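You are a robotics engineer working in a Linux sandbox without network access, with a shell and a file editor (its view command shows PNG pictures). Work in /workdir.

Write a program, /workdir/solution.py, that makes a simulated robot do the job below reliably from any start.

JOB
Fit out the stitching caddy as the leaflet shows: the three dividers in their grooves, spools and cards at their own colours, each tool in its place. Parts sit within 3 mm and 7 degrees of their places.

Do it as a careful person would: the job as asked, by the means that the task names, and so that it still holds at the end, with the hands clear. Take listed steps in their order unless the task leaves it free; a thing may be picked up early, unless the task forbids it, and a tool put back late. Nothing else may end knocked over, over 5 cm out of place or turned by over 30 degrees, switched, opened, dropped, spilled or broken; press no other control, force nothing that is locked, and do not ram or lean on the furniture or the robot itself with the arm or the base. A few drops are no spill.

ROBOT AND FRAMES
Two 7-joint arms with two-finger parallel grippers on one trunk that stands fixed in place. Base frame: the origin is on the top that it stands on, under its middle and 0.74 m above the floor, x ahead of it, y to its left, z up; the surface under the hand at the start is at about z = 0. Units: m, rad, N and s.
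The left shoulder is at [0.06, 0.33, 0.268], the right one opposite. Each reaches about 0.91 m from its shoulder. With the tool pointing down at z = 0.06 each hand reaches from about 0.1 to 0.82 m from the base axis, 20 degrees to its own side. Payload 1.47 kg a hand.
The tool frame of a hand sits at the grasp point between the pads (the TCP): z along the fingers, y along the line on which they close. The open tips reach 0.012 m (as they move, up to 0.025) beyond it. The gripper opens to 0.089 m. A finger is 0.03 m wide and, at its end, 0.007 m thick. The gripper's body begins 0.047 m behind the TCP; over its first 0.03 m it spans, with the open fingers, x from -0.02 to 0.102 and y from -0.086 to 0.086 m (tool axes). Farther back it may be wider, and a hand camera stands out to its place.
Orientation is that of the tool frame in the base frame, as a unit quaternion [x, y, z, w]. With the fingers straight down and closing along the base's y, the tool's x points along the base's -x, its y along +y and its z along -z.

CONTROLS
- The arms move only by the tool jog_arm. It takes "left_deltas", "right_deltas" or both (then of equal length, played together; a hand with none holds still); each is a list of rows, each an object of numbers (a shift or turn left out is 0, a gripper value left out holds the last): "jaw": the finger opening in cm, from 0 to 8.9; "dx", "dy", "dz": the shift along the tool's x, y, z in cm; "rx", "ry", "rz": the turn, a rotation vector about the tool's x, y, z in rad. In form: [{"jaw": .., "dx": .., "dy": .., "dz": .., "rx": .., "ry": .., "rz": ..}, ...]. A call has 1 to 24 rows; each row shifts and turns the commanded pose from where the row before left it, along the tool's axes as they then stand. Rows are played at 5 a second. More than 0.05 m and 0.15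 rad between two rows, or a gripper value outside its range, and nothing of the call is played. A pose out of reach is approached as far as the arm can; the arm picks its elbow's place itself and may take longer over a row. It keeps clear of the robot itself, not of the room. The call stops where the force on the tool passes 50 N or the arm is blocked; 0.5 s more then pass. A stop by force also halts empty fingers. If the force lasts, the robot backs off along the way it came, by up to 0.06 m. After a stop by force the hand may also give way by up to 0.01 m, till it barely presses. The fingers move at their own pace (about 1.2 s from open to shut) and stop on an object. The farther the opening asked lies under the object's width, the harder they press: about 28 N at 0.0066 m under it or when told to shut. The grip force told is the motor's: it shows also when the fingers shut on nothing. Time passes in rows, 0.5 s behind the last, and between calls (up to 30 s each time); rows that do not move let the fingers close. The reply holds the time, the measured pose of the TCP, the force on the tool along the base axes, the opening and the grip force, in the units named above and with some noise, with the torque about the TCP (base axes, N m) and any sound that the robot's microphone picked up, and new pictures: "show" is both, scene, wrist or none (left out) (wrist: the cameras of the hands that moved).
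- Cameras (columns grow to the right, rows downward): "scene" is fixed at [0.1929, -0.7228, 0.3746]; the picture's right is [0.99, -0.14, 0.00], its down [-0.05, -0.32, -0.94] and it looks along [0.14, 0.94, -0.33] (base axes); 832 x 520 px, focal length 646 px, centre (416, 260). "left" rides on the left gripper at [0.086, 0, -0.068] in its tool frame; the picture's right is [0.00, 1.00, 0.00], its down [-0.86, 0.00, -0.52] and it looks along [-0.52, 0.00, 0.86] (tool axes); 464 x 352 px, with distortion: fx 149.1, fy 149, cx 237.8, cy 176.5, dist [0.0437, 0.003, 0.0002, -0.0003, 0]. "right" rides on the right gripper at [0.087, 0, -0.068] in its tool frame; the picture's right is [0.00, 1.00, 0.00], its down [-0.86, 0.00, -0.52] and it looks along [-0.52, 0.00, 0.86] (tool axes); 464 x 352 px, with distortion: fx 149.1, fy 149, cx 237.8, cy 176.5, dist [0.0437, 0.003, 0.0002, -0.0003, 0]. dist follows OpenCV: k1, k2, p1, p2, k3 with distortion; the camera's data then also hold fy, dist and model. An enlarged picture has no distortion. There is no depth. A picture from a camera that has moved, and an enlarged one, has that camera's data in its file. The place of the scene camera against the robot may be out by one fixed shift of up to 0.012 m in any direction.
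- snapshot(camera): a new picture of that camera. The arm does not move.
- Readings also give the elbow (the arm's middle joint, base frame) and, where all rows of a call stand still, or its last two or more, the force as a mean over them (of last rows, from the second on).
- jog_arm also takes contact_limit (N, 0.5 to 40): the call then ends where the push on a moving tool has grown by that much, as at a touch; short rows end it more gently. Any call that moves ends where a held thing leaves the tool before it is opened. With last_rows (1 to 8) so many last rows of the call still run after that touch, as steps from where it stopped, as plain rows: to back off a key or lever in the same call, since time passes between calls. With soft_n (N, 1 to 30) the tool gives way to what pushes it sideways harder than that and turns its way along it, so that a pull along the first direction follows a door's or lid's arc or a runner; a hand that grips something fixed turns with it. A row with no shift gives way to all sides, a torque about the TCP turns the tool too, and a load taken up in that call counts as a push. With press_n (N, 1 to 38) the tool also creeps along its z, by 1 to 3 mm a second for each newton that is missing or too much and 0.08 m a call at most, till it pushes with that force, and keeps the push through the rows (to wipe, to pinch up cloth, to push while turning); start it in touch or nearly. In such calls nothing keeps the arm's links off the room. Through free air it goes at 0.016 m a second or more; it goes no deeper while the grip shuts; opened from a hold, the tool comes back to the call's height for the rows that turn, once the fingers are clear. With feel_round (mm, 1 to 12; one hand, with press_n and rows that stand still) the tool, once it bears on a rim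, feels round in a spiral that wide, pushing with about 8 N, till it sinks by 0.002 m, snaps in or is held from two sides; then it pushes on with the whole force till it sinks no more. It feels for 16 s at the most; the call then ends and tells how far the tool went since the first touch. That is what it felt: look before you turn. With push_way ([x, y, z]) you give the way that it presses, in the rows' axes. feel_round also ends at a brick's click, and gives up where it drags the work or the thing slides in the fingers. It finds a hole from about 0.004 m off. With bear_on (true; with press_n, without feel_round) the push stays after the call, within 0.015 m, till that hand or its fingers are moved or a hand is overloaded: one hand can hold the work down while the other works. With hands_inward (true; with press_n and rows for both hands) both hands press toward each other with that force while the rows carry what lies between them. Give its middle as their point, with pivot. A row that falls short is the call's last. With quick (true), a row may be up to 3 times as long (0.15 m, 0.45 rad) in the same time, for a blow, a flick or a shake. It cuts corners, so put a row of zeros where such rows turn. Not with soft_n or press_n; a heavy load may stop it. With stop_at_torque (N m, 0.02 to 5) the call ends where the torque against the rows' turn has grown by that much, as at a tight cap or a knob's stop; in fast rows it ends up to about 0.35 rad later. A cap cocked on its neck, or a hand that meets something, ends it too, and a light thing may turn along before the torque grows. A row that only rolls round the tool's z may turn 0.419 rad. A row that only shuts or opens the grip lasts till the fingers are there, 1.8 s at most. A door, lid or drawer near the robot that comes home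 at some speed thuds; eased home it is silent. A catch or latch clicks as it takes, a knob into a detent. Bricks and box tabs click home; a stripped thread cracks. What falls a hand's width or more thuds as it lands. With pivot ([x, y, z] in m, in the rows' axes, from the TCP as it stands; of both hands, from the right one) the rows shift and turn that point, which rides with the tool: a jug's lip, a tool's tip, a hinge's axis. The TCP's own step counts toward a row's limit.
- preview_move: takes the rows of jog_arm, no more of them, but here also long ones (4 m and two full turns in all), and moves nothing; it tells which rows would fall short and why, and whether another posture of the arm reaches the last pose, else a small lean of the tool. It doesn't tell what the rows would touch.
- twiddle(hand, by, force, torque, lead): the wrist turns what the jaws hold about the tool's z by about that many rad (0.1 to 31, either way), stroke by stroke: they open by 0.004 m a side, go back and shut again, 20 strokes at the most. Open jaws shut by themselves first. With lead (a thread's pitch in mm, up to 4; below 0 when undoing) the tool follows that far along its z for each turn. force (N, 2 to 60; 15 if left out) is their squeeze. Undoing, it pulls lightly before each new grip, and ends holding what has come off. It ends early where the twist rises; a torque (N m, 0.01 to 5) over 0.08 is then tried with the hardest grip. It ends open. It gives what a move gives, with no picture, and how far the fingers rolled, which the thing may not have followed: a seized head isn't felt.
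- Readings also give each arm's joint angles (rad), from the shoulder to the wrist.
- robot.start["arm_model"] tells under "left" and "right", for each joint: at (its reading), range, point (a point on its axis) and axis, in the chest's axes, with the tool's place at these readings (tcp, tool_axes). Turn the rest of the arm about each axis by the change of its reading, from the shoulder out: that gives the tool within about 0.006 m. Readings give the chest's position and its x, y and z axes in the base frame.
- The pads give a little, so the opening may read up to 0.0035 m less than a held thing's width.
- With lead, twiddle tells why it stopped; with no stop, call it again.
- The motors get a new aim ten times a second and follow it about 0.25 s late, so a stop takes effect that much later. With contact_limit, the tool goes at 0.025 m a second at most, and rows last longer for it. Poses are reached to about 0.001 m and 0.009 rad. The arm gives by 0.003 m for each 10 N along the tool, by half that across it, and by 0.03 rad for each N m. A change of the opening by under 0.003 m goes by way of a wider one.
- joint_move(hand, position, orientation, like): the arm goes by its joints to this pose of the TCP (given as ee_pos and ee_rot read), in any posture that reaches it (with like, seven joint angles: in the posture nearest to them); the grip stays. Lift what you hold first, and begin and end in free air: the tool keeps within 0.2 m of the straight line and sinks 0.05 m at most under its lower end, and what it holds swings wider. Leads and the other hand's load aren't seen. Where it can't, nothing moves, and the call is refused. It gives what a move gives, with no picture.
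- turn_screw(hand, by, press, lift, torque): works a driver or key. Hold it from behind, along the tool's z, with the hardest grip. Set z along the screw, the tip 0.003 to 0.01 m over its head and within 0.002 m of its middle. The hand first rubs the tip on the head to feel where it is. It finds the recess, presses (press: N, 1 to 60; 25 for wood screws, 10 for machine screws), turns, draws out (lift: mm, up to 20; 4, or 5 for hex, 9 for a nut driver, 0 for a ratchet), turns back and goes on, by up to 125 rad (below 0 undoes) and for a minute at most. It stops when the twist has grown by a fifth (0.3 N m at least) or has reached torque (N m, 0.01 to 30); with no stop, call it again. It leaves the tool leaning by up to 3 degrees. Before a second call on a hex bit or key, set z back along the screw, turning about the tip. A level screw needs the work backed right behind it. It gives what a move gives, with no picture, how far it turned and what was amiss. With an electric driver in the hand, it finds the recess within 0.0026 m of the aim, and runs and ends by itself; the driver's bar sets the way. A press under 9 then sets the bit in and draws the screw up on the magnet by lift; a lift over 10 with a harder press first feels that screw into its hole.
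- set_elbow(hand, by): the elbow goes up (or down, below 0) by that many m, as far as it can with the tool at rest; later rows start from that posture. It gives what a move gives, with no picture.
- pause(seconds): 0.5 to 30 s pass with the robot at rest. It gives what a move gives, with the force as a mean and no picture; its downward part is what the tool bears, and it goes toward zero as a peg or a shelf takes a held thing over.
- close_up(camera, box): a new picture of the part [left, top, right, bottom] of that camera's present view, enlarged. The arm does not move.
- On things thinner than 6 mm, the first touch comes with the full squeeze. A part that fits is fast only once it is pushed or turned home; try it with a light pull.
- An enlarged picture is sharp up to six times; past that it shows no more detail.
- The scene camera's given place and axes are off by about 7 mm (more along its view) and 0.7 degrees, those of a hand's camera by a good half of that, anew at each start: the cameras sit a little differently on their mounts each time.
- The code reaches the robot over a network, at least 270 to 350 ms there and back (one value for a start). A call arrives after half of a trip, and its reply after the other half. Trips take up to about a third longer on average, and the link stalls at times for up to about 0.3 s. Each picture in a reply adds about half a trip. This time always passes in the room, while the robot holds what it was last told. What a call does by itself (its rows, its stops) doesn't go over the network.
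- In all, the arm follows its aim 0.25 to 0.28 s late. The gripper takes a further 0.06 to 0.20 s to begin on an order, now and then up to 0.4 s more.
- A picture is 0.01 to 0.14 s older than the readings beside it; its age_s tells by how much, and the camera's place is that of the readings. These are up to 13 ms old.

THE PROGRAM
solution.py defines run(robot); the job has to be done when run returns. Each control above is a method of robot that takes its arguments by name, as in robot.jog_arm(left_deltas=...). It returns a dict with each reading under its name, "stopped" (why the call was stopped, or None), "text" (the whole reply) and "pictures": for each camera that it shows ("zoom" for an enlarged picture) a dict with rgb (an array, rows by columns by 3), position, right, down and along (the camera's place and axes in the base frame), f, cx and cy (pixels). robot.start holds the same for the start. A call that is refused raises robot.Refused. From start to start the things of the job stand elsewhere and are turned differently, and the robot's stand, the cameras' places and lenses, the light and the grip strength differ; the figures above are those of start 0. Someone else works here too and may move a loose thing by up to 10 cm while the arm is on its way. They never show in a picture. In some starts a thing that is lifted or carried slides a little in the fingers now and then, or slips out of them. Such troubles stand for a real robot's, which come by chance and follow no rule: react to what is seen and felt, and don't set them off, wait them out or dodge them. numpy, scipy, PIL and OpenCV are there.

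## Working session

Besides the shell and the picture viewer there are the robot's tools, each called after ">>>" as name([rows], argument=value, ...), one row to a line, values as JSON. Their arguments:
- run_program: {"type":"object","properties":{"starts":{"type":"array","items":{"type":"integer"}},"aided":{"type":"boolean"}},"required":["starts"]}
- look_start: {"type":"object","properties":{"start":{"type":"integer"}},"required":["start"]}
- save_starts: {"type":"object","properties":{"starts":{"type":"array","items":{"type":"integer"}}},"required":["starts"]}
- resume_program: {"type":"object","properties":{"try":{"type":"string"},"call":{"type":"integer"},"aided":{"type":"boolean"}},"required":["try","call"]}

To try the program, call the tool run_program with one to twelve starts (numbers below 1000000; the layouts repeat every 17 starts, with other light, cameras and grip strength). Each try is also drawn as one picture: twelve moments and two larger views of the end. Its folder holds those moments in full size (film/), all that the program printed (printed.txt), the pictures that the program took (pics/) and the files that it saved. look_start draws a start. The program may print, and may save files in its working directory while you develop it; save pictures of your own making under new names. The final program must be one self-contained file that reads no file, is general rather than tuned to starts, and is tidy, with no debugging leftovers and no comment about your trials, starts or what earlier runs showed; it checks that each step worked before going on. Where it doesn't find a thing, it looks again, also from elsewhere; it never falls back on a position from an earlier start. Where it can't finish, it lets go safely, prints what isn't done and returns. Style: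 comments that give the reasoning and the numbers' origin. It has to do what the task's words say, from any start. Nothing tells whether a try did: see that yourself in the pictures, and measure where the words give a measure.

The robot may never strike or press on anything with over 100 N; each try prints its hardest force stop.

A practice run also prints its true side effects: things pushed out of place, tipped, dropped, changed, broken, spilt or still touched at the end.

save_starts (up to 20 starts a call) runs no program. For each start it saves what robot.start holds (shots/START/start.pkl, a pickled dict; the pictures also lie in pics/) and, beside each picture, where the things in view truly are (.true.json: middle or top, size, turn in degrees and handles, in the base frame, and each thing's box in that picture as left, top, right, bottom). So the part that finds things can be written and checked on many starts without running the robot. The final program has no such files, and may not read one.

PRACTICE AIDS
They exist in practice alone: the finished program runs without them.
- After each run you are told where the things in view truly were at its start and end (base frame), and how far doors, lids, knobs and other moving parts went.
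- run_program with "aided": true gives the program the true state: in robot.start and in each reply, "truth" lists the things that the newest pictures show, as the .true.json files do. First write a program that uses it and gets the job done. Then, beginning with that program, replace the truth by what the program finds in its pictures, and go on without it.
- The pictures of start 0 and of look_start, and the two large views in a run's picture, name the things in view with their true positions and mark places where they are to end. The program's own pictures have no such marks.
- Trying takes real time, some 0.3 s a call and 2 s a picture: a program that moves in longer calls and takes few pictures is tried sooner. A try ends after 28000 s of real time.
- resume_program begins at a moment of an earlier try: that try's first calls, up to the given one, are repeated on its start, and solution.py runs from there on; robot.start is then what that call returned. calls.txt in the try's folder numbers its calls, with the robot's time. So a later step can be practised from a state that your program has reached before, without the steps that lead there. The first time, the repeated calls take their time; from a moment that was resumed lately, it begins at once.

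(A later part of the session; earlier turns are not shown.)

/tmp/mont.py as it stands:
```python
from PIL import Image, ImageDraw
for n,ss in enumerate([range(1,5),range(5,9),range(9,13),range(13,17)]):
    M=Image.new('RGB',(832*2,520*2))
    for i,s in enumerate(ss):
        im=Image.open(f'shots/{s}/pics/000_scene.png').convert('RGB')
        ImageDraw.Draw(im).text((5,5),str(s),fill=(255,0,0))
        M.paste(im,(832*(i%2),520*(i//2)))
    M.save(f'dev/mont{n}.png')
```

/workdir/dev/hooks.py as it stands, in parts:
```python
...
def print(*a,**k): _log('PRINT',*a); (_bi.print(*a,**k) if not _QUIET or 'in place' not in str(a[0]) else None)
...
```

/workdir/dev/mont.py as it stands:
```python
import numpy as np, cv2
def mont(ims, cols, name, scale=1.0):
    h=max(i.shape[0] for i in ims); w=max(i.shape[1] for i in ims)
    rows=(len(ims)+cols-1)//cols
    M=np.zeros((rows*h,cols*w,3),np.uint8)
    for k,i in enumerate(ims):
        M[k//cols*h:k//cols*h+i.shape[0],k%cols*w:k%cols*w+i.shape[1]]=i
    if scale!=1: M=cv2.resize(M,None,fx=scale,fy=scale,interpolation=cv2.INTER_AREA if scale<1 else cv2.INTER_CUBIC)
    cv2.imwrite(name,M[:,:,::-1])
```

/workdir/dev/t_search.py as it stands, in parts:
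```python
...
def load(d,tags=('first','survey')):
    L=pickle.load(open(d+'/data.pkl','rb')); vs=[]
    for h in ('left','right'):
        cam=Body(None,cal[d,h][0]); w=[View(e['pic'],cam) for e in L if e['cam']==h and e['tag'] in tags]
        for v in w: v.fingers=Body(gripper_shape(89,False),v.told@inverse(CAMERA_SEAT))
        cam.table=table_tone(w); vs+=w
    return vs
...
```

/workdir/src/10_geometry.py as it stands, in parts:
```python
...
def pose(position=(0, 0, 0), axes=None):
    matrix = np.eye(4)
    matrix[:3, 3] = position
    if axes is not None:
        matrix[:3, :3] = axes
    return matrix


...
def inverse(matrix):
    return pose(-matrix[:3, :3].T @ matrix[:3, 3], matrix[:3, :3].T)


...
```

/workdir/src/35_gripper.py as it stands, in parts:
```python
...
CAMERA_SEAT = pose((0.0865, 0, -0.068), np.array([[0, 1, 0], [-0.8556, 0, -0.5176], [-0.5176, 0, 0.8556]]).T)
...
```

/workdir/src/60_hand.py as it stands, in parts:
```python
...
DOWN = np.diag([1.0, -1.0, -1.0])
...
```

```bash
cd /workdir; cat src/70_scene.py src/80_job.py; cat dev/hooks.py
```

```text
# ---------------------------------------------------------------------------
# What is where, and where there is room for a hand.
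# ---------------------------------------------------------------------------

# Where the hands look down from, as (hand, x, y, heading): from the front first, and if
# something is still missing, from the other side and farther out.
SURVEYS = [
    [("right", 0.39, -0.25, 0), ("left", 0.39, 0.25, 0), ("left", 0.39, 0.5, 0), ("right", 0.39, 0.0, 0)],
    [("left", 0.3, 0.68, 2.6), ("right", 0.3, -0.1, 2.6), ("right", 0.3, -0.68, -2.6), ("left", 0.3, 0.1, -2.6)],
    [("left", 0.3, 0.62, 0.3), ("right", 0.3, 0.05, 0.6), ("right", 0.3, -0.5, -0.3), ("left", 0.3, 0.1, -0.6)],
]
SURVEY_HEIGHT = 0.31
UPRIGHT = [np.eye(4)]


class Scene:
    def __init__(self, robot):
        self.hands = {side: Hand(robot, side) for side in ("left", "right")}
        self.caddy = Thing("caddy", caddy_shape(), "purple", 2 * math.pi)
        self.divider_rack = Thing("divider rack", rack_shape(321, 68, 8.8, "birch"), "birch", math.pi)
        self.card_rack = Thing("card rack", rack_shape(124, 72, 10, "pine"), "pine", math.pi)
        # The post between the arms: its foot and bracket, and the pole above them.
        self.post = Thing("post", Shape().box((-65, 58), (-46, 46), (0, 125), "black")
                          .box((-40, 0), (-20, 20), (125, 450), "black"), None, 0)
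        self.post.pose = np.eye(4)
        self.parts = parts_in_order()
        self.views = []
        self.surveys = itertools.cycle(SURVEYS)

    def known(self, *but):
        things = [self.caddy, self.divider_rack, self.card_rack, self.post, *self.parts]
        return [thing for thing in things if thing.pose is not None and thing not in but]

    def other(self, hand):
        return self.hands["right" if hand.side == "left" else "left"]

    def update_seated(self):
        for part in self.parts:
            if part.seated:
                part.pose = self.caddy.pose @ part.seat

    # -- the first look

    def survey(self):
        views = []
        for hand in self.hands.values():
            hand.rise(0.25)
            hand.set_jaw(WIDE_OPEN)
        for side, x, y, heading in next(self.surveys):
            if self.hands[side].swing(pointing_down((x, y, SURVEY_HEIGHT), heading)):
                views += self.hands[side].look_all_round()
        self.views += views
        return views

    def within_reach(self, spots):
        near_caddy = self.caddy.pose is None or np.linalg.norm(spots - self.caddy.pose[:2, 3], axis=1) < 0.55
        return (spots[:, 0] > -0.04) & (spots[:, 0] < 0.66) & near_caddy

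    def locate(self, thing, views, least, rests=UPRIGHT, allowed=None):
        """Take the likeliest pose of a thing, if it has at least this merit."""
        found = search(views, thing, rests, allowed or self.within_reach, self.known(thing, self.post))
        if found and found[0][0] > least:
            thing.pose = found[0][1]
        return thing.pose is not None

    def take_stock(self):
        """Find the caddy, set the cameras right on it, and find all else."""
        for _ in SURVEYS:
            self.survey()
            for hand in self.hands.values():
                own = [view for view in self.views if view.camera is hand.camera]
                hand.camera.table = table_tone(own or self.views)
            if self.locate(self.caddy, self.views, 0.06):
                break
        else:
            raise Setback("the caddy is nowhere to be seen")
        for hand in sorted(self.hands.values(), key=lambda hand: hand.polar(self.caddy.pose)[1]):
            self.calibrate(hand)
        self.locate(self.card_rack, self.views, 0.3)
        if self.locate(self.divider_rack, self.views, 0.3):
            self.locate_dividers()
        for part in self.parts:
            if part.key != "oak":
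                self.locate(part, self.views, 0.12)
        for view in self.views:
            view.open_sight = self.open_sight(view)

    def locate_dividers(self):
        """Oak on birch shows no colour difference to speak of, so the dividers are looked for in
        the rack's slots: two short ones along one side, the long one along the other."""
        rack = self.divider_rack
        dividers = [part for part in self.parts if part.key == "oak"]
        views = [view for view in self.views if view.project(rack.cloud)[1].any()]
        trials = []
        for way_round in (0, math.pi):
            for part, slot in zip(dividers, ((-0.083, -0.023), (0.083, -0.023), (0, 0.023))):
                part.pose = rack.pose @ upright(0, 0, way_round) @ upright(*slot)
            share = fit(views, dividers, {part: on_table(part, part.pose, MM) for part in dividers}, (1.5, 1), [rack])
            trials.append((share, [part.pose for part in dividers]))
        for part, where in zip(dividers, max(trials, key=lambda trial: trial[0])[1]):
            part.pose = where

    def calibrate(self, hand):
        """Find how a camera sits on its mount: the caddy has to stand in one and the same place
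        from whichever side the hand looks at it."""
        caddy = self.caddy
        self.other(hand).park()
        bearing = hand.polar(caddy.pose)[0]
        hand.swing(hand.station(bearing, 0.35, SURVEY_HEIGHT))
        views, seen = [], []
        for side, height in ((-1.2, 0.18), (0, 0.2), (1.2, 0.18), (0.6, 0.3), (-0.6, 0.3)):
            if len(views) >= 3:
                break
            tool = pointing_down((*caddy.pose[:2, 3], height), bearing + side) @ pose((-0.025, 0, 0))
            offset = tool[:2, 3] - hand.shoulder
            tool[:2, 3] = hand.shoulder + unit(offset) * np.clip(np.linalg.norm(offset), 0.23, 0.58)
            way = hand.route(hand.tool, tool)
            if hand.reaches(way) and hand.move(*way):
                view = hand.look(carry(caddy.pose, caddy.shape.corners))
                trial = Body(caddy.shape, caddy.pose)
                if lock_on([view], trial, (0.007, 0.007, 0.007, 0.012, 0.012, 0.03), tries=12) > GOOD_FIT:
                    views.append(view)
                    seen.append(inverse(view.pose) @ trial.pose)

        def misfit(x):
            corners = carry(caddy.pose @ upright(*x[6:]), caddy.shape.corners[:8])
            gaps = [carry(view.told @ nudge(x[:6]) @ where, caddy.shape.corners[:8]) - corners
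                    for view, where in zip(views, seen)]
            return np.concatenate([np.ravel(gaps), 0.03 * x])

        x = least_squares(misfit, np.zeros(9)).x
        hand.camera.pose, caddy.pose = nudge(x[:6]), caddy.pose @ upright(*x[6:])
        # Views from one spot cannot tell a turn of the camera from one of the caddy; the survey's can.
        views += [view for view in self.views if view.camera is hand.camera and view.project(caddy.middle)[1]]
        doubts = {caddy: on_table(caddy, caddy.pose, 0.003), hand.camera: [0.005] * 3 + [0.01] * 3}
        return fit(views, [caddy], doubts, (3, 2, 1.5, 1, 1, 0.7))

    # -- room

    def open_sight(self, view):
        """The pixels through which the sight runs on to the bare table or to a known thing."""
        mask = (view.likeness("table") > 90).astype(np.uint8)
        for thing in self.known(self.post):
            pixels = view.project(carry(thing.pose, thing.shape.corners))[0]
            cv2.fillConvexPoly(mask, cv2.convexHull(pixels.round().astype(np.int32)), 1)
        return cv2.morphologyEx(mask, cv2.MORPH_CLOSE, np.ones((7, 7), np.uint8)) & view.clear

    def unseen(self, points):
        """Which points no survey picture shows to be in free air: the leaflets and the things
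        of other jobs may be there."""
        result = np.ones(points.shape[:-1], bool)
        for view in self.views:
            pixels, inside = view.project(points)
            column, row = np.moveaxis(np.where(inside[..., None], pixels, 0).astype(int), -1, 0)
            result &= ~(inside & (view.open_sight[row, column] > 0))
        return result

    def crowding(self, tools, opening, part, where):
        """For each tool pose round a part that stands at where: 0 with room to spare, more where
        it is tight, and infinity where the hand would touch something."""
        gripper = gripper_shape(round(opening / MM))
        cloud = np.vstack([thing.cloud for thing in self.known(part)])
        cloud = cloud[np.linalg.norm(cloud[:, :2] - where[:2, 3], axis=1) < 0.25]
        own = carry(where, part.shape.cloud)
        costs = []
        for tool in tools:
            corners = carry(tool, gripper.corners)
            lowest = corners[:, 2].min()
            near = np.vstack([cloud[cloud[:, 2] > lowest - 0.008], [9, 9, 9]])
            room = gripper.distance(carry(inverse(tool), near)).min()
            if min(room, lowest, gripper.distance(carry(inverse(tool), own)).min()) < 1.5 * MM:
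                costs.append(math.inf)
            else:
                costs.append(4 * max(1 - room / 0.008, 0) ** 2)
        probes = gripper.corners[gripper.corners[:, 2] > -0.12]
        return costs + 0.25 * self.unseen(np.array([carry(tool, probes) for tool in tools])).sum(1)

    def height_to_pass(self, points, *but):
        """How high the known things stand under these points."""
        cloud = np.vstack([thing.cloud for thing in self.known(self.post, *but)])
        under = cKDTree(points[:, :2]).query(cloud[:, :2], distance_upper_bound=0.018)[0] < 1
        return cloud[under, 2].max(initial=0.0)


# ---------------------------------------------------------------------------
# The job: part by part, take it, carry it over, set it in, and check it.
# ---------------------------------------------------------------------------

BITE = 0.008          # the pads reach this far past the point at which they hold
JAW_TO_TAKE = 0.011   # opening beyond a part's width on the way down
JAW_TO_LEAVE = 0.007  # and when letting go in the caddy
TRAVEL = 0.135        # with the TCP this high the fingertips pass 25 mm over the fitted caddy
HOVER = 0.003         # a part is lined up with its foot this far over its holder

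Plan = collections.namedtuple("Plan", "cost hand grip pick place")


def spins(part):
    """The turns about its own axis that leave a part as it is."""
    count = 2 if part.period else 24
    return [upright(0, 0, 2 * math.pi * k / count) for k in range(count)]


def grip_on(part, lean):
    """The tool's pose in the part's frame."""
    return pointing_down(UP * part.hold, 0, lean) @ pose((0, 0, BITE - tip_depth(part.width)))


def at_height(tool, height):
    return shifted(tool, UP * (max(height, tool[2, 3]) - tool[2, 3]))


class Job:
    def __init__(self, robot):
        self.scene = Scene(robot)

    # -- planning

    def plans(self, part, lean):
        scene = self.scene
        grip, seat = grip_on(part, lean), scene.caddy.pose @ part.seat
        ends = []
        for where, gap in ((part.pose, JAW_TO_TAKE), (seat, JAW_TO_LEAVE)):
            tools = [where @ spin @ grip for spin in spins(part)]
            ends.append(list(zip(scene.crowding(tools, part.width + gap, part, where), tools)))
        result = []
        for hand in scene.hands.values():
            picks, places = (sorted(((cost + hand.strain(tool), tool) for cost, tool in end), key=lambda e: e[0])
                             for end in ends)
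            for (pick_cost, pick), (place_cost, place) in itertools.product(picks[:6], places[:4]):
                turning = abs(hand.polar(pick)[2] - hand.polar(place)[2])
                cost = pick_cost + place_cost + 0.1 * turning + 4 * abs(lean)
                if cost < math.inf:
                    result.append(Plan(cost, hand, grip, pick, place))
        return result

    def get_ready(self, hand, towards):
        self.scene.other(hand).park()
        hand.rise(0.2)
        hand.swing(hand.station(np.clip(hand.polar(towards)[0], -1.3, 1.3), 0.36, 0.24))

    def choose(self, part):
        """The easiest way to move the part that the arm can really go."""
        plans = sorted((plan for lean in (0, -0.3, 0.3, -0.55, 0.55) for plan in self.plans(part, lean)),
                       key=lambda plan: plan.cost)
        for hand in dict.fromkeys(plan.hand for plan in plans):
            self.get_ready(hand, part.pose)
            refused = set()
            for plan in plans:
                if plan.hand is not hand or id(plan.pick) in refused or id(plan.place) in refused:
                    continue
                over_pick, over_place = at_height(plan.pick, TRAVEL + 0.02), at_height(plan.place, TRAVEL + 0.02)
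                way = hand.route(hand.tool, over_pick) + [plan.pick]
                if not hand.reaches(way):
                    refused.add(id(plan.pick))
                elif not hand.reaches(way + [over_pick] + hand.route(over_pick, over_place) + [plan.place]):
                    refused.add(id(plan.place))
                else:
                    return plan
        raise Setback("no hand can take it there")

    # -- taking

    def pick(self, part, plan):
        hand, scene = plan.hand, self.scene
        grip = inverse(part.pose) @ plan.pick
        hand.set_jaw(part.width + JAW_TO_TAKE)
        over = at_height(plan.pick, TRAVEL)
        # A hand's camera lies in the plane of a flat part that it takes, so it looks from aside first.
        aside = min((over @ pose((0, s * 0.05, 0)) for s in SIDES), key=hand.strain)
        hand.move(*hand.route(hand.tool, aside))
        views = [hand.look(box_round(part.middle, np.ptp(part.cloud, axis=0) / 2 + 0.015))]
        self.confirm(part, views)
        top = part.cloud[:, 2].max()
        hand.move(at_height(part.pose @ grip, TRAVEL),
                  shifted(part.pose @ grip, UP * (top - part.hold + BITE + 0.012)))
        views.append(hand.look(box_round(part.middle, np.ptp(part.cloud, axis=0) / 2 + 0.01)))
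        self.confirm(part, views)
        target = part.pose @ grip
        if not hand.move(at_height(target, hand.tool[2, 3]), target, touch=3):
            hand.rise(TRAVEL)
            raise Setback("the fingers met something on the way down")
        if np.linalg.norm(hand.tool[:3, 3] - target[:3, 3]) > 0.7 * MM:
            hand.move(target, touch=3)
        hand.set_jaw(part.width - 0.008)
        if not -0.005 < hand.read("opening") - part.width < 0.002:
            hand.set_jaw(part.width + JAW_TO_TAKE)
            hand.rise(TRAVEL)
            raise Setback("the fingers did not close on it")
        # The pads centre and square the part; along them it stays as it stood.
        offset = inverse(hand.tool) @ part.pose @ grip
        hand.in_hand = nudge([offset[0, 3], 0, offset[2, 3], 0, rotation_of(offset)[1], 0]) @ inverse(grip)
        hand.part = part

    def confirm(self, part, views):
        share = lock_on(views, part, on_table(part, part.pose, 0.003), self.scene.known(part))
        if share < 0.55:
            raise Setback("it is not where it was")

    # -- carrying

    def carry_over(self, hand, place):
        part = hand.part
        way = [hand.tool] + hand.route(hand.tool, place)
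        swept = np.vstack([carry(between(a, b, share) @ hand.in_hand, part.shape.cloud[::5])
                           for a, b in zip(way, way[1:]) for share in np.linspace(0, 1, 20)])
        hang = hand.tool[2, 3] - part.cloud[:, 2].min()
        height = self.scene.height_to_pass(swept, part) + 0.012 + hang
        self.carefully(hand, shifted(hand.tool, UP * 0.014), touch=12)
        self.carefully(hand, at_height(hand.tool, height))
        self.carefully(hand, *hand.route(hand.tool, at_height(place, height)))

    def carefully(self, hand, *poses, touch=None):
        if not hand.move(*poses, touch=touch):
            raise Setback("stopped while carrying: " + hand.reading["stopped"])

    # -- setting in

    def sight(self, hand, doubt):
        """See the held part and the caddy in one picture, so that the camera's errors cancel."""
        part, scene = hand.part, self.scene
        seat = scene.caddy.pose @ part.seat
        view = hand.look(np.vstack([part.cloud, carry(seat, part.shape.cloud), box_round(seat[:3, 3], (0.04, 0.04, 0))]))
        caddy_share = lock_on([view], scene.caddy, on_table(scene.caddy, scene.caddy.pose, doubt),
                              scene.known(scene.caddy))
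        scene.update_seated()
        slide = np.array([1, 0.5, 1, 10, 20, 10 * (part.period > 0)]) * MM
        part_share = lock_on([view], part, slide, scene.known(part))
        hand.in_hand = inverse(hand.tool) @ part.pose
        if caddy_share < 0.6:
            raise Setback("the caddy is not where it was")
        if part_share < 0.5:
            raise Setback("it is not in the fingers as it was")

    def goal(self, hand, lift):
        """The tool pose that puts the held part this far over its seat, with the least turn."""
        part = hand.part
        seat = self.scene.caddy.pose @ part.seat
        spin = yaw_of(inverse(seat) @ part.pose)
        if part.period:
            spin = round(spin / part.period) * part.period
        return seat @ upright(0, 0, spin, lift) @ inverse(hand.in_hand)

    def miss(self, hand):
        """How far the held part's foot is off its seat: along, across, and up."""
        part = hand.part
        return (inverse(self.scene.caddy.pose @ part.seat) @ part.pose)[:3, 3]

    def set_in(self, hand):
        part = hand.part
        self.sight(hand, 0.003)
        for attempt in range(5):
            hover = self.goal(hand, part.entry + HOVER)
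            self.carefully(hand, at_height(hover, hand.tool[2, 3]), hover, touch=4)
            for _ in range(4):
                self.sight(hand, 0.001)
                if np.linalg.norm(self.miss(hand)[:2]) < 0.45 * MM:
                    break
                self.carefully(hand, self.goal(hand, part.entry + HOVER), touch=4)
            hand.move(shifted(hand.tool, -UP * (self.miss(hand)[2] + 0.001)), touch=4)
            if self.miss(hand)[2] < 0.002:
                return
            self.carefully(hand, shifted(hand.tool, UP * (part.entry + HOVER - self.miss(hand)[2])))
        raise Setback("it does not go in")

    def let_go(self, hand):
        part, hand.part = hand.part, None
        hand.set_jaw(part.width + JAW_TO_LEAVE)
        hand.move(shifted(hand.tool, UP * (part.cloud[:, 2].max() - part.pose[2, 3] - part.hold + BITE + 0.01)), touch=4)
        hand.rise(TRAVEL)

    def check(self, hand, part):
        scene = self.scene
        view = hand.look(np.vstack([part.cloud, box_round(part.pose[:3, 3], (0.04, 0.04, 0))]))
        lock_on([view], scene.caddy, on_table(scene.caddy, scene.caddy.pose, 0.001), scene.known(scene.caddy))
        part.seated = True
        scene.update_seated()
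        share = lock_on([view], part, [MM, MM, MM, 0.03, 0.03, 0.01 * (part.period > 0)], scene.known(part))
        off = inverse(scene.caddy.pose @ part.seat) @ part.pose
        print(f"{part.name}: in place, {np.linalg.norm(off[:3, 3]) / MM:.1f} mm and "
              f"{math.degrees(np.linalg.norm(rotation_of(off))):.1f} degrees off, fit {share:.2f}")

    def fit_in(self, part):
        plan = self.choose(part)
        self.pick(part, plan)
        self.carry_over(plan.hand, plan.place)
        self.set_in(plan.hand)
        self.let_go(plan.hand)
        self.check(plan.hand, part)

    def run(self):
        self.scene.take_stock()
        for part in self.scene.parts:
            self.fit_in(part)
        for hand in self.scene.hands.values():
            hand.park()


def run(robot):
    try:
        Job(robot).run()
    except Setback as setback:
        print("not done:", setback)


# ======================= development hooks (not part of the program) =======================
import pickle as _pk, time as _time, traceback as _tb, os as _os, builtins as _bi
_LOG=open('log.txt','w'); _REC=[]; _N=[0]; _T0=_time.process_time()
def _log(*a): _LOG.write(f'[{len(_REC)}] '+' '.join(str(x) for x in a)+'\n'); _LOG.flush()
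def print(*a,**k): _log('PRINT',*a); (_bi.print(*a,**k) if not _QUIET or 'in place' not in str(a[0]) else None)
_QUIET=True
def _r(x,n=1,k=1000): return np.round(np.asarray(x,float)*k,n).tolist()
def _p(P): return f'{_r(P[:3,3])} rot {_r(np.degrees(rotation_of(P)),1,1)}'
class _Rec:
    def __init__(s,robot): s._r=robot; s.start=robot.start; s.Refused=robot.Refused
    def __getattr__(s,name):
        def call(**kw):
            try: r=getattr(s._r,name)(**kw)
            except s.Refused as e: _REC.append((name,kw,('refused',str(e)))); _log(name,'REFUSED',str(e)[:200]); raise
            c={k:v for k,v in r.items() if k not in('pictures','arm_model')}
            c['pictures']={k:{**p,'rgb':cv2.imencode('.png',np.asarray(p['rgb']))[1]} for k,p in (r.get('pictures') or {}).items()}
            _REC.append((name,kw,c))
            if name in('jog_arm','joint_move'):
                h=kw.get('hand') or ('left' if 'left_deltas' in kw else 'right')
                _log(name[:3],h[0],len(kw.get(h+'_deltas',[])),{k:v for k,v in kw.items() if k in('contact_limit','press_n','soft_n','feel_round')} or '','t',r['clock'],_r(r[h+'_ee_pos']),'F',r[h+'_wrist_force'],'o',_r(r[h+'_opening']),r[h+'_gripper_force'],'q7',r[h+'_joint angles'][6],('STOP '+r['stopped'][:150]) if r['stopped'] else '',('SOUND '+str(r['sound'])) if r.get('sound') else '')
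            elif name=='preview_move' and 'fall short' in r['text']: _log('preview',r['text'][:230].replace('\n',' '))
            return r
        return call
def _overlay(v,bodies,others,text):
    im=cv2.resize(v.rgb,None,fx=1.5,fy=1.5,interpolation=cv2.INTER_CUBIC)
    for b in bodies:
        P,_,sh=b.shape.all_edges(carry(inverse(b.pose),v.pose[:3,3])); P=carry(b.pose,P[sh]); px,ins=v.project(P)
        k=np.flatnonzero(ins); k=k[~v.hidden(P[k],{*bodies,*others})]
        for u in px[k]: cv2.circle(im,tuple(np.round(((u+0.5)*1.5-0.5)*8).astype(int)),7,(0,255,255),-1,cv2.LINE_AA,3)
    cv2.putText(im,text,(4,16),0,0.55,(255,0,0),2); return im
_lock=lock_on
def lock_on(views,thing,doubt,others=(),tries=4,**kw):
    P=thing.pose.copy(); q=_lock(views,thing,doubt,others,tries,**kw)
    if tries>1:
        name=getattr(thing,'name','trial'); _N[0]+=1
        _log(f'  fit#{_N[0]}',name,f'q={q:.2f}',f'col={colour_score(views,thing.shape,thing.pose[None],0.05)[0]:.2f}','moved',_p(inverse(P)@thing.pose))
        _os.makedirs('ov',exist_ok=True); cv2.imwrite(f'ov/{_N[0]:03d}.jpg',_overlay(views[-1],[thing],others,f'{_N[0]} {name} {q:.2f}')[:,:,::-1])
    return q
_search=search
def search(views,thing,*a,**k):
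    r=_search(views,thing,*a,**k); _log('  search',thing.name,len(views),[(round(float(m),2),_r(p[:3,3],0),round(float(p[2,2]),1)) for m,p in r[:4]]); return r
def _wrap(cls,name,after=None,before=None):
    f=getattr(cls,name)
    def g(self,*a,**k):
        if before: before(self,*a,**k)
        r=f(self,*a,**k)
        if after: after(self,r,*a,**k)
        return r
    setattr(cls,name,g)
_wrap(Scene,'calibrate',lambda s,r,h:_log('CAL',h.side,r,_p(h.camera.pose),'caddy',_p(s.caddy.pose)))
_wrap(Job,'choose',lambda s,r,p,*a:_log('PLAN',p.name,r.hand.side,round(r.cost,2),'pick',_r(r.pick[:3,3],0),_r(r.hand.polar(r.pick),2,1),'place',_r(r.place[:3,3],0),_r(r.hand.polar(r.place),2,1),'z',_r(r.pick[:3,2],2,1),_r(r.place[:3,2],2,1)),before=lambda s,p,*a:_log('=====',p.name,'cpu',round(_time.process_time()-_T0)))
_wrap(Job,'sight',lambda s,r,h,*a:_log('  miss',_r(s.miss(h),2),'in hand',_p(h.in_hand@pose(axes=DOWN))))
_run=run
def run(robot):
    try: _run(_Rec(robot))
    except Exception: _log(_tb.format_exc()); _bi.print(_tb.format_exc()[-900:])
    finally:
        st={k:v for k,v in robot.start.items()}
        _pk.dump((st,_REC),open('rec.pkl','wb')); _log('END cpu',round(_time.process_time()-_T0))
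```

```bash
cd /workdir; ls runs; ls runs/010_start0; ls start0/pics; cat dev/lib.py dev/ov.py dev/build.sh; grep -v "fit#" runs/010_start0/log.txt | sed -n 30,110p | cut -c1-200
```

```text
002_start1
003_start0
004_start0
005_start0
006_start0
007_start7
008_start1
008_start4
008_start6
008_start9
009_start12
009_start14
009_start15
009_start2
009_start3
009_start5
010_start0
calls.txt
film
film.png
log.txt
ov
pics
printed.txt
rec.pkl
solution.py
000_left.json
000_left.png
000_right.json
000_right.png
000_scene.json
000_scene.png
import pickle,glob,json,sys,re,time,os
for f in sorted(glob.glob('/workdir/src/*.py')): exec(compile(open(f).read(),f,'exec'))
from mont import mont
def draw(v,bodies,others=(),scale=2,col=(0,255,255),im=None):
    if im is None: im=cv2.resize(v.rgb,None,fx=scale,fy=scale,interpolation=cv2.INTER_CUBIC)
    for b in bodies:
        P,_,sh=b.shape.all_edges(carry(inverse(b.pose),v.pose[:3,3])); P=carry(b.pose,P[sh]); px,ins=v.project(P)
        k=np.flatnonzero(ins); k=k[~v.hidden(P[k],{*bodies,*others})]
        for u in px[k]: cv2.circle(im,tuple(np.round(((u+0.5)*scale-0.5)*8).astype(int)),6,col,-1,cv2.LINE_AA,3)
    return im
import sys,cv2,glob
from mont import mont
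d=sys.argv[1]; ids=[]
for a in sys.argv[2].split(','):
    ids+=list(range(int(a.split('-')[0]),int(a.split('-')[-1])+1))
ims=[cv2.imread(f'runs/{d}/ov/{i:03d}.jpg') for i in ids]; ims=[i[:,:,::-1] for i in ims if i is not None]
cols=int(sys.argv[3]) if len(sys.argv)>3 else 3
mont(ims,cols,'dev/a.png',min(1,1800/cols/696))
#!/bin/bash
cd /workdir
if [ "$1" = final ]; then cat src/*.py > solution.py; else cat src/*.py dev/hooks.py > solution.py; fi
python3 -m pyflakes solution.py 2>/dev/null; python3 -m py_compile solution.py && wc -l solution.py; rm -rf __pycache__
[45]   search pink card 16 [(0.35, [260.0, -204.0, -0.0], 1.0), (0.21, [260.0, -158.0, -0.0], 1.0), (0.06, [342.0, -0.0, -0.0], 1.0), (0.06, [369.0, -1.0, -0.0], 1.0)]
[45]   search thimble 16 [(0.4, [224.0, -247.0, -0.0], 1.0), (0.13, [-5.0, 42.0, 0.0], 1.0), (0.13, [-8.0, 43.0, -0.0], 1.0), (0.13, [122.0, -341.0, 0.0], 1.0)]
[45]   search needle case 16 [(0.46, [364.0, -246.0, -0.0], 1.0), (0.06, [356.0, -264.0, -0.0], 1.0), (0.03, [377.0, -219.0, -0.0], 1.0)]
[45]   search pincushion 16 [(0.75, [450.0, 222.0, -0.0], 1.0), (0.06, [379.0, -351.0, 0.0], 1.0), (0.04, [457.0, 231.0, -0.0], 1.0), (0.01, [322.0, 542.0, -0.0], 1.0)]
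[45] ===== short divider cpu 58
[46] jog r 2  t 105.3 [330.5, 35.7, 220.7] F [0.0, 0.7, 0.8] o 88.7 0.1 q7 -1.262  
[47] joi r 0  t 109.1 [253.2, -599.0, 331.2] F [-0.1, 0.5, 0.0] o 88.7 0.0 q7 0.005  
[48] joi l 0  t 111.7 [369.2, 148.0, 239.7] F [0.8, -0.1, 0.0] o 88.8 0.2 q7 0.003  
[50] PLAN short divider left 0.91 pick [431.0, 113.0, 39.0] [-0.53, 0.43, -1.04] place [315.0, 93.0, 47.0] [-0.75, 0.35, 0.85] z [-0.0, 0.0, -1.0] [0.0, -0.0, -1.0]
[51] jog l 1  t 114.4 [369.3, 148.5, 239.7] F [-0.4, 0.5, 0.0] o 16.8 0.1 q7 0.0  
[52] jog l 8  t 116.8 [379.6, 113.6, 133.7] F [0.9, -0.2, -0.6] o 16.8 0.0 q7 -0.962  
[54] jog l 4  t 119.0 [432.6, 113.1, 65.1] F [0.3, -0.2, -0.3] o 16.8 0.0 q7 -1.054  
[56] jog l 10 {'contact_limit': 3} t 122.5 [428.6, 114.0, 38.6] F [-0.8, 1.3, -0.4] o 16.8 0.1 q7 -1.059  
[57] jog l 1 {'contact_limit': 3} t 123.7 [430.0, 113.4, 38.3] F [0.2, 0.1, 0.4] o 16.8 0.1 q7 -1.035  
[58] jog l 1  t 125.4 [429.9, 113.1, 38.5] F [-1.1, 0.0, 0.0] o 5.9 27.7 q7 -1.035  
[59] jog l 5 {'contact_limit': 12} t 127.2 [429.8, 113.3, 52.7] F [0.3, -0.4, -0.4] o 5.9 27.5 q7 -1.031  
[60] jog l 2  t 128.4 [429.8, 114.2, 86.2] F [0.4, -0.5, 0.3] o 5.9 27.4 q7 -1.031  
[61] jog l 20  t 133.3 [314.2, 91.8, 85.7] F [0.7, 0.1, -0.5] o 5.9 27.2 q7 0.836  
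[62]   miss [0.76, -1.48, 39.71] in hand [-0.3, 0.3, 38.3] rot [0.2, 0.3, -0.1]
[63] jog l 4 {'contact_limit': 4} t 136.2 [312.9, 92.8, 77.3] F [0.1, -0.9, 0.8] o 5.9 27.4 q7 0.836  
[64]   miss [-0.66, -0.1, 30.89] in hand [-0.2, 0.3, 38.1] rot [0.3, 0.3, -0.1]
[65] jog l 1 {'contact_limit': 4} t 138.3 [314.3, 94.0, 76.7] F [-0.1, -0.2, -0.7] o 5.9 27.2 q7 0.81  
[66]   miss [0.33, 0.46, 31.03] in hand [-0.2, 0.3, 37.9] rot [0.3, 0.2, -0.1]
[67] jog l 1 {'contact_limit': 4} t 140.5 [313.0, 93.1, 76.5] F [0.1, 0.6, -0.3] o 5.9 27.9 q7 0.831  
[68]   miss [-0.74, -0.22, 31.0] in hand [-0.2, 0.3, 37.7] rot [0.3, 0.2, -0.1]
[69] jog l 1 {'contact_limit': 4} t 142.6 [314.4, 94.0, 76.6] F [-0.6, 0.0, 0.3] o 5.9 27.2 q7 0.826  
[70]   miss [0.48, 0.48, 30.82] in hand [-0.2, 0.3, 37.6] rot [0.3, 0.1, -0.1]
[71] jog l 1 {'contact_limit': 4} t 144.7 [314.1, 93.9, 76.5] F [0.5, -1.0, -0.2] o 5.9 27.3 q7 0.826  
[72] jog l 11 {'contact_limit': 4} t 146.2 [314.4, 93.4, 71.9] F [-0.4, -0.1, -0.4] o 5.9 28.0 q7 0.827 STOP stopped in row 4 (left hand): the force on the tool changed by as much as was asked; the co
[73] jog l 1  t 147.3 [314.1, 93.7, 76.9] F [-0.6, -1.6, -1.1] o 5.9 27.2 q7 0.826  
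[74] jog l 2 {'contact_limit': 4} t 148.5 [313.3, 93.8, 76.8] F [-0.6, 0.8, 0.2] o 5.9 27.2 q7 0.819  
[75]   miss [-0.24, 0.28, 31.4] in hand [0.1, 0.3, 37.5] rot [0.4, 0.8, -0.1]
[76] jog l 11 {'contact_limit': 4} t 151.1 [314.4, 93.2, 70.9] F [0.3, 0.4, 1.0] o 5.9 27.8 q7 0.819 STOP stopped in row 4 (left hand): the force on the tool changed by as much as was asked; the comma
[77] jog l 1  t 152.1 [313.8, 93.5, 76.7] F [0.2, -0.6, -0.6] o 5.9 27.3 q7 0.819  
[78] jog l 2 {'contact_limit': 4} t 153.4 [313.7, 93.5, 75.4] F [0.3, -0.3, -0.3] o 5.9 27.7 q7 0.827  
[79]   miss [0.34, 0.0, 30.44] in hand [0.1, 0.3, 37.3] rot [0.4, 1.0, -0.2]
[80] jog l 11 {'contact_limit': 4} t 156.0 [314.2, 93.9, 70.5] F [0.7, -0.8, -0.4] o 5.9 27.9 q7 0.826 STOP stopped in row 4 (left hand): the force on the tool changed by as much as was asked; the com
[81] jog l 1  t 157.0 [314.2, 94.2, 76.3] F [0.0, -0.2, -0.5] o 5.9 27.1 q7 0.817  
[82] jog l 2 {'contact_limit': 4} t 158.2 [313.1, 93.1, 75.1] F [-1.0, 0.2, -0.4] o 5.9 27.1 q7 0.806  
[83]   miss [-0.71, -0.34, 30.28] in hand [0.2, 0.3, 37.2] rot [0.4, 1.7, -0.2]
[84] jog l 1 {'contact_limit': 4} t 160.2 [314.0, 93.1, 76.0] F [-0.3, -0.3, -0.9] o 5.9 27.3 q7 0.789  
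[85]   miss [0.13, -0.51, 31.12] in hand [0.3, 0.3, 37.2] rot [0.4, 2.2, -0.2]
[86] jog l 1 {'contact_limit': 4} t 162.2 [314.7, 94.0, 76.4] F [-0.5, 0.4, 0.6] o 5.9 28.2 q7 0.771  
[87]   miss [0.14, 0.47, 31.13] in hand [0.3, 0.3, 37.2] rot [0.4, 2.2, -0.2]
[88] jog l 1 {'contact_limit': 4} t 164.2 [314.3, 93.0, 74.8] F [0.1, 0.0, -0.4] o 5.9 27.3 q7 0.782  
[89]   miss [-0.27, -0.42, 29.89] in hand [0.4, 0.3, 37.3] rot [0.4, 2.3, -0.2]
[90] jog l 1 {'contact_limit': 4} t 166.3 [313.9, 93.4, 76.0] F [0.6, -0.5, -0.2] o 5.9 27.1 q7 0.782  
[91] jog l 11 {'contact_limit': 4} t 169.5 [314.4, 93.0, 46.4] F [0.7, 0.1, 0.0] o 5.9 27.8 q7 0.782 STOP stopped in row 11 (left hand): the force on the tool changed by as much as was asked; the comm
[92] jog l 1  t 170.8 [314.5, 92.9, 46.4] F [-0.4, -0.4, 0.4] o 12.7 0.1 q7 0.782  
[93] jog l 9 {'contact_limit': 4} t 173.5 [314.6, 93.5, 70.7] F [0.4, 0.5, -0.1] o 12.7 0.1 q7 0.78  
[94] jog l 2  t 174.7 [314.6, 94.3, 134.4] F [-0.1, -0.1, 0.6] o 12.7 0.0 q7 0.778  
[95] PRINT short divider: in place, 0.4 mm and 0.2 degrees off, fit 0.97
[95] ===== short divider cpu 67
[96] jog l 2  t 177.5 [315.2, 95.2, 200.5] F [-0.5, -0.9, 0.9] o 12.7 0.1 q7 0.778  
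[97] joi l 0  t 179.6 [309.0, 71.7, 239.9] F [0.1, 0.6, 0.0] o 12.7 0.1 q7 0.0  
[99] PLAN short divider left 1.47 pick [431.0, -53.0, 39.0] [-0.8, 0.53, -0.77] place [322.0, 18.0, 47.0] [-0.87, 0.41, 0.97] z [-0.0, 0.0, -1.0] [0.0, 0.0, -1.0]
[100] jog l 1  t 181.8 [309.1, 71.8, 239.7] F [-0.1, 0.8, -0.2] o 17.0 0.1 q7 0.002  
[101] jog l 6  t 183.8 [380.6, -55.8, 135.4] F [-0.3, 0.3, -0.2] o 17.0 0.0 q7 -0.691  
[103] jog l 4  t 186.1 [429.0, -52.6, 65.3] F [0.0, -0.1, -0.1] o 17.0 0.1 q7 -0.752  
[105] jog l 10 {'contact_limit': 3} t 189.6 [430.0, -52.0, 38.6] F [0.2, 0.6, -0.1] o 17.0 0.0 q7 -0.777  
[106] jog l 1 {'contact_limit': 3} t 190.6 [429.8, -52.4, 39.6] F [0.2, -1.1, 0.4] o 17.0 0.1 q7 -0.768  
[107] jog l 1  t 192.3 [429.8, -52.4, 39.5] F [0.0, 0.7, -0.4] o 6.1 27.2 q7 -0.768  
[108] jog l 5 {'contact_limit': 12} t 194.2 [430.4, -53.3, 53.6] F [0.2, 0.4, -1.2] o 6.1 28.0 q7 -0.766  
[109] jog l 2  t 195.4 [429.1, -51.9, 92.9] F [-1.0, 0.4, 0.3] o 6.1 27.8 q7 -0.764  
[110] jog l 20  t 200.3 [320.0, 15.4, 90.1] F [-0.2, 0.6, 0.2] o 6.1 27.5 q7 0.981  
[111]   miss [-0.73, -2.03, 42.44] in hand [0.4, 0.4, 39.5] rot [0.4, -0.7, -0.2]
[112] jog l 5 {'contact_limit': 4} t 203.3 [321.3, 17.8, 77.7] F [-0.3, -0.1, -0.6] o 6.1 27.2 q7 0.97  
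[113]   miss [1.4, -0.01, 30.28] in hand [0.5, 0.3, 39.8] rot [0.4, -0.5, -0.2]
[114] jog l 1 {'contact_limit': 4} t 205.5 [319.2, 16.9, 78.9] F [-0.3, 0.2, 0.2] o 6.1 27.9 q7 0.977  
[115]   miss [-0.75, -0.6, 31.29] in hand [0.5, 0.3, 39.9] rot [0.4, -0.2, -0.2]
[116] jog l 1 {'contact_limit': 4} t 207.7 [320.6, 18.2, 78.7] F [-0.5, 0.0, -0.3] o 6.1 27.2 q7 0.962  
[117]   miss [0.46, 0.22, 31.27] in hand [0.4, 0.3, 39.8] rot [0.4, -0.3, -0.2]
[118] jog l 1 {'contact_limit': 4} t 209.9 [320.7, 18.2, 77.6] F [-0.1, 0.4, -0.6] o 6.1 27.5 q7 0.972  
[119]   miss [0.41, 0.34, 29.7] in hand [0.4, 0.3, 40.0] rot [0.4, -0.2, -0.2]
[120] jog l 1 {'contact_limit': 4} t 212.2 [319.4, 17.2, 78.8] F [0.6, 0.7, 0.2] o 6.1 27.3 q7 0.977  
[121] jog l 11 {'contact_limit': 4} t 215.4 [320.5, 17.1, 50.2] F [-0.1, 0.7, -0.3] o 6.1 27.1 q7 0.963 STOP stopped in row 11 (left hand): the force on the tool changed by as much as was asked; the c
[122] jog l 2  t 216.7 [320.0, 17.2, 78.5] F [0.0, -0.3, -0.7] o 6.1 27.2 q7 0.965  
[123] jog l 2 {'contact_limit': 4} t 217.9 [321.5, 18.0, 78.2] F [-1.2, -0.1, -0.5] o 6.1 27.5 q7 0.962  
[124]   miss [1.36, 0.31, 30.01] in hand [0.7, 0.3, 40.4] rot [0.4, -0.3, -0.1]
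[125] jog l 1 {'contact_limit': 4} t 220.1 [319.5, 17.4, 79.5] F [0.7, 0.1, -1.1] o 6.1 27.5 q7 0.977  
[126]   miss [-0.09, -0.14, 31.2] in hand [0.6, 0.3, 40.5] rot [0.4, -0.4, -0.1]
```

View /workdir/start0/pics/000_scene.png

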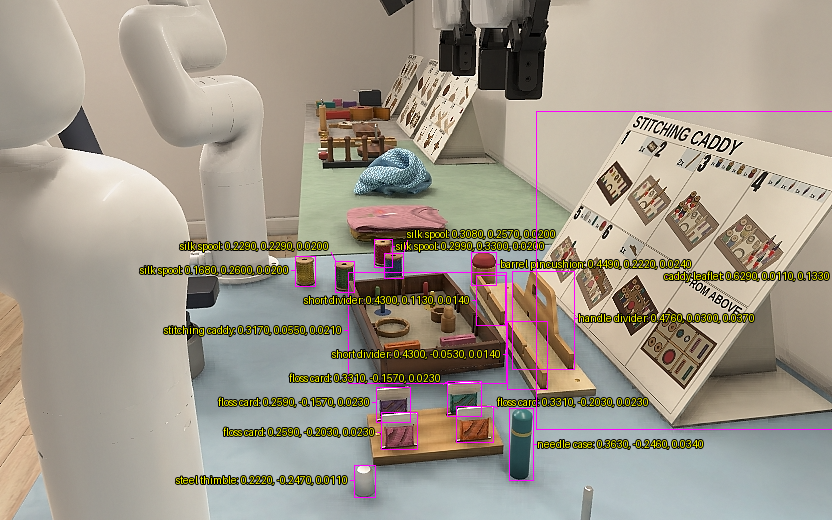

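```bash
cd /workdir; cat > dev/t_lat.py <<'E'
from lib import *
st,rec=pickle.load(open('runs/010_start0/rec.pkl','rb'))
T=[]
for i,(n,kw,r) in enumerate(rec):
    if n=='close_up':
        p=r['pictures']['zoom']; R=np.stack([p[k] for k in('right','down','along')],1); u,_,v=np.linalg.svd(R)
        t=pose(p['position'],u@v)@inverse(CAMERA_SEAT)
        if kw['camera']=='left' and i>60: T.append((i,t))
for i,t in T[:34]:
    print(i,np.round(t[:3,3]*1000,2),np.round(Rotation.from_matrix(t[:3,:3]@DOWN).as_euler('xyz')*1000,1))
print(rec[63][2]['text'][:900])
print(rec[64][2]['pictures']['zoom']['position'],rec[64][2]['pictures']['zoom']['right'])
E
python3 dev/t_lat.py; ls runs/00[3-7]*; cat runs/010_start0/printed.txt
```

```text
61 [315.77  92.35  86.06] [-1.6  0.6 96.5]
63 [313.98  93.5   76.94] [-1.7  0.4 95.9]
65 [315.45  94.42  76.91] [-7.8 10.4 95.9]
67 [314.    93.57  76.69] [ -4.9   5.6 101.5]
69 [315.18  94.39  76.42] [ -4.9   6.  101.2]
74 [314.41  93.92  76.9 ] [-4.7  5.8 92.9]
78 [314.69  93.85  75.71] [ -4.9   5.9 101.7]
82 [314.12  93.76  75.45] [-11.4  16.5 101.5]
84 [315.28  93.4   76.27] [-9.3 24.8 92.8]
86 [315.46  94.5   76.36] [-5.3 41.6 92.5]
88 [315.34  93.7   75.16] [ -5.3  41.6 101.5]
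94 [315.34  95.11 134.6 ] [-7.1 33.  93.8]
101 [380.92 -55.01 135.14] [   -2.7    -3.1 -1572. ]
103 [430.03 -52.33  64.61] [    6.6    -3.4 -1571.7]
110 [320.78  15.95  89.92] [ -2.    0.2 104.4]
112 [322.35  18.27  78.03] [-4.1 -7.8 95. ]
114 [320.47  17.3   79.22] [-4.5 -7.9 95.6]
116 [321.29  18.74  79.08] [-12.9  -6.1  95.3]
118 [321.59  18.19  77.68] [-4.3 -8.4 94.6]
123 [322.39  18.44  78.39] [-5.3 -2.4 95.1]
125 [320.57  18.01  79.67] [ -7.1 -10.8  94.8]
130 [319.75  18.33 136.03] [-7.6 -8.9 95. ]
137 [351.42 282.92 135.78] [-5.6000e+00 -2.0000e-01 -1.0498e+03]
139 [310.04 258.14  77.31] [    6.4     1.3 -1048. ]
2.17 times; it has an f, cx and cy of its own
runs/003_start0:
calls.txt
film.png
pics
printed.txt
solution.py

runs/004_start0:
calls.txt
exp1.pkl
film.png
printed.txt
solution.py

runs/005_start0:
calls.txt
film.png
printed.txt
solution.py

runs/006_start0:
calls.txt
film.png
printed.txt
solution.py

runs/007_start7:
calls.txt
film.png
printed.txt
solution.py
not done: it is not where it wasTraceback (most recent call last):
  File "/workdir/dev/t_lat.py", line 12, in <module>
    print(rec[64][2]['pictures']['zoom']['position'],rec[64][2]['pictures']['zoom']['right'])
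          ~~~~~~~~~~~~~~~~~~~~~~^^^^^^^^
KeyError: 'zoom'
```

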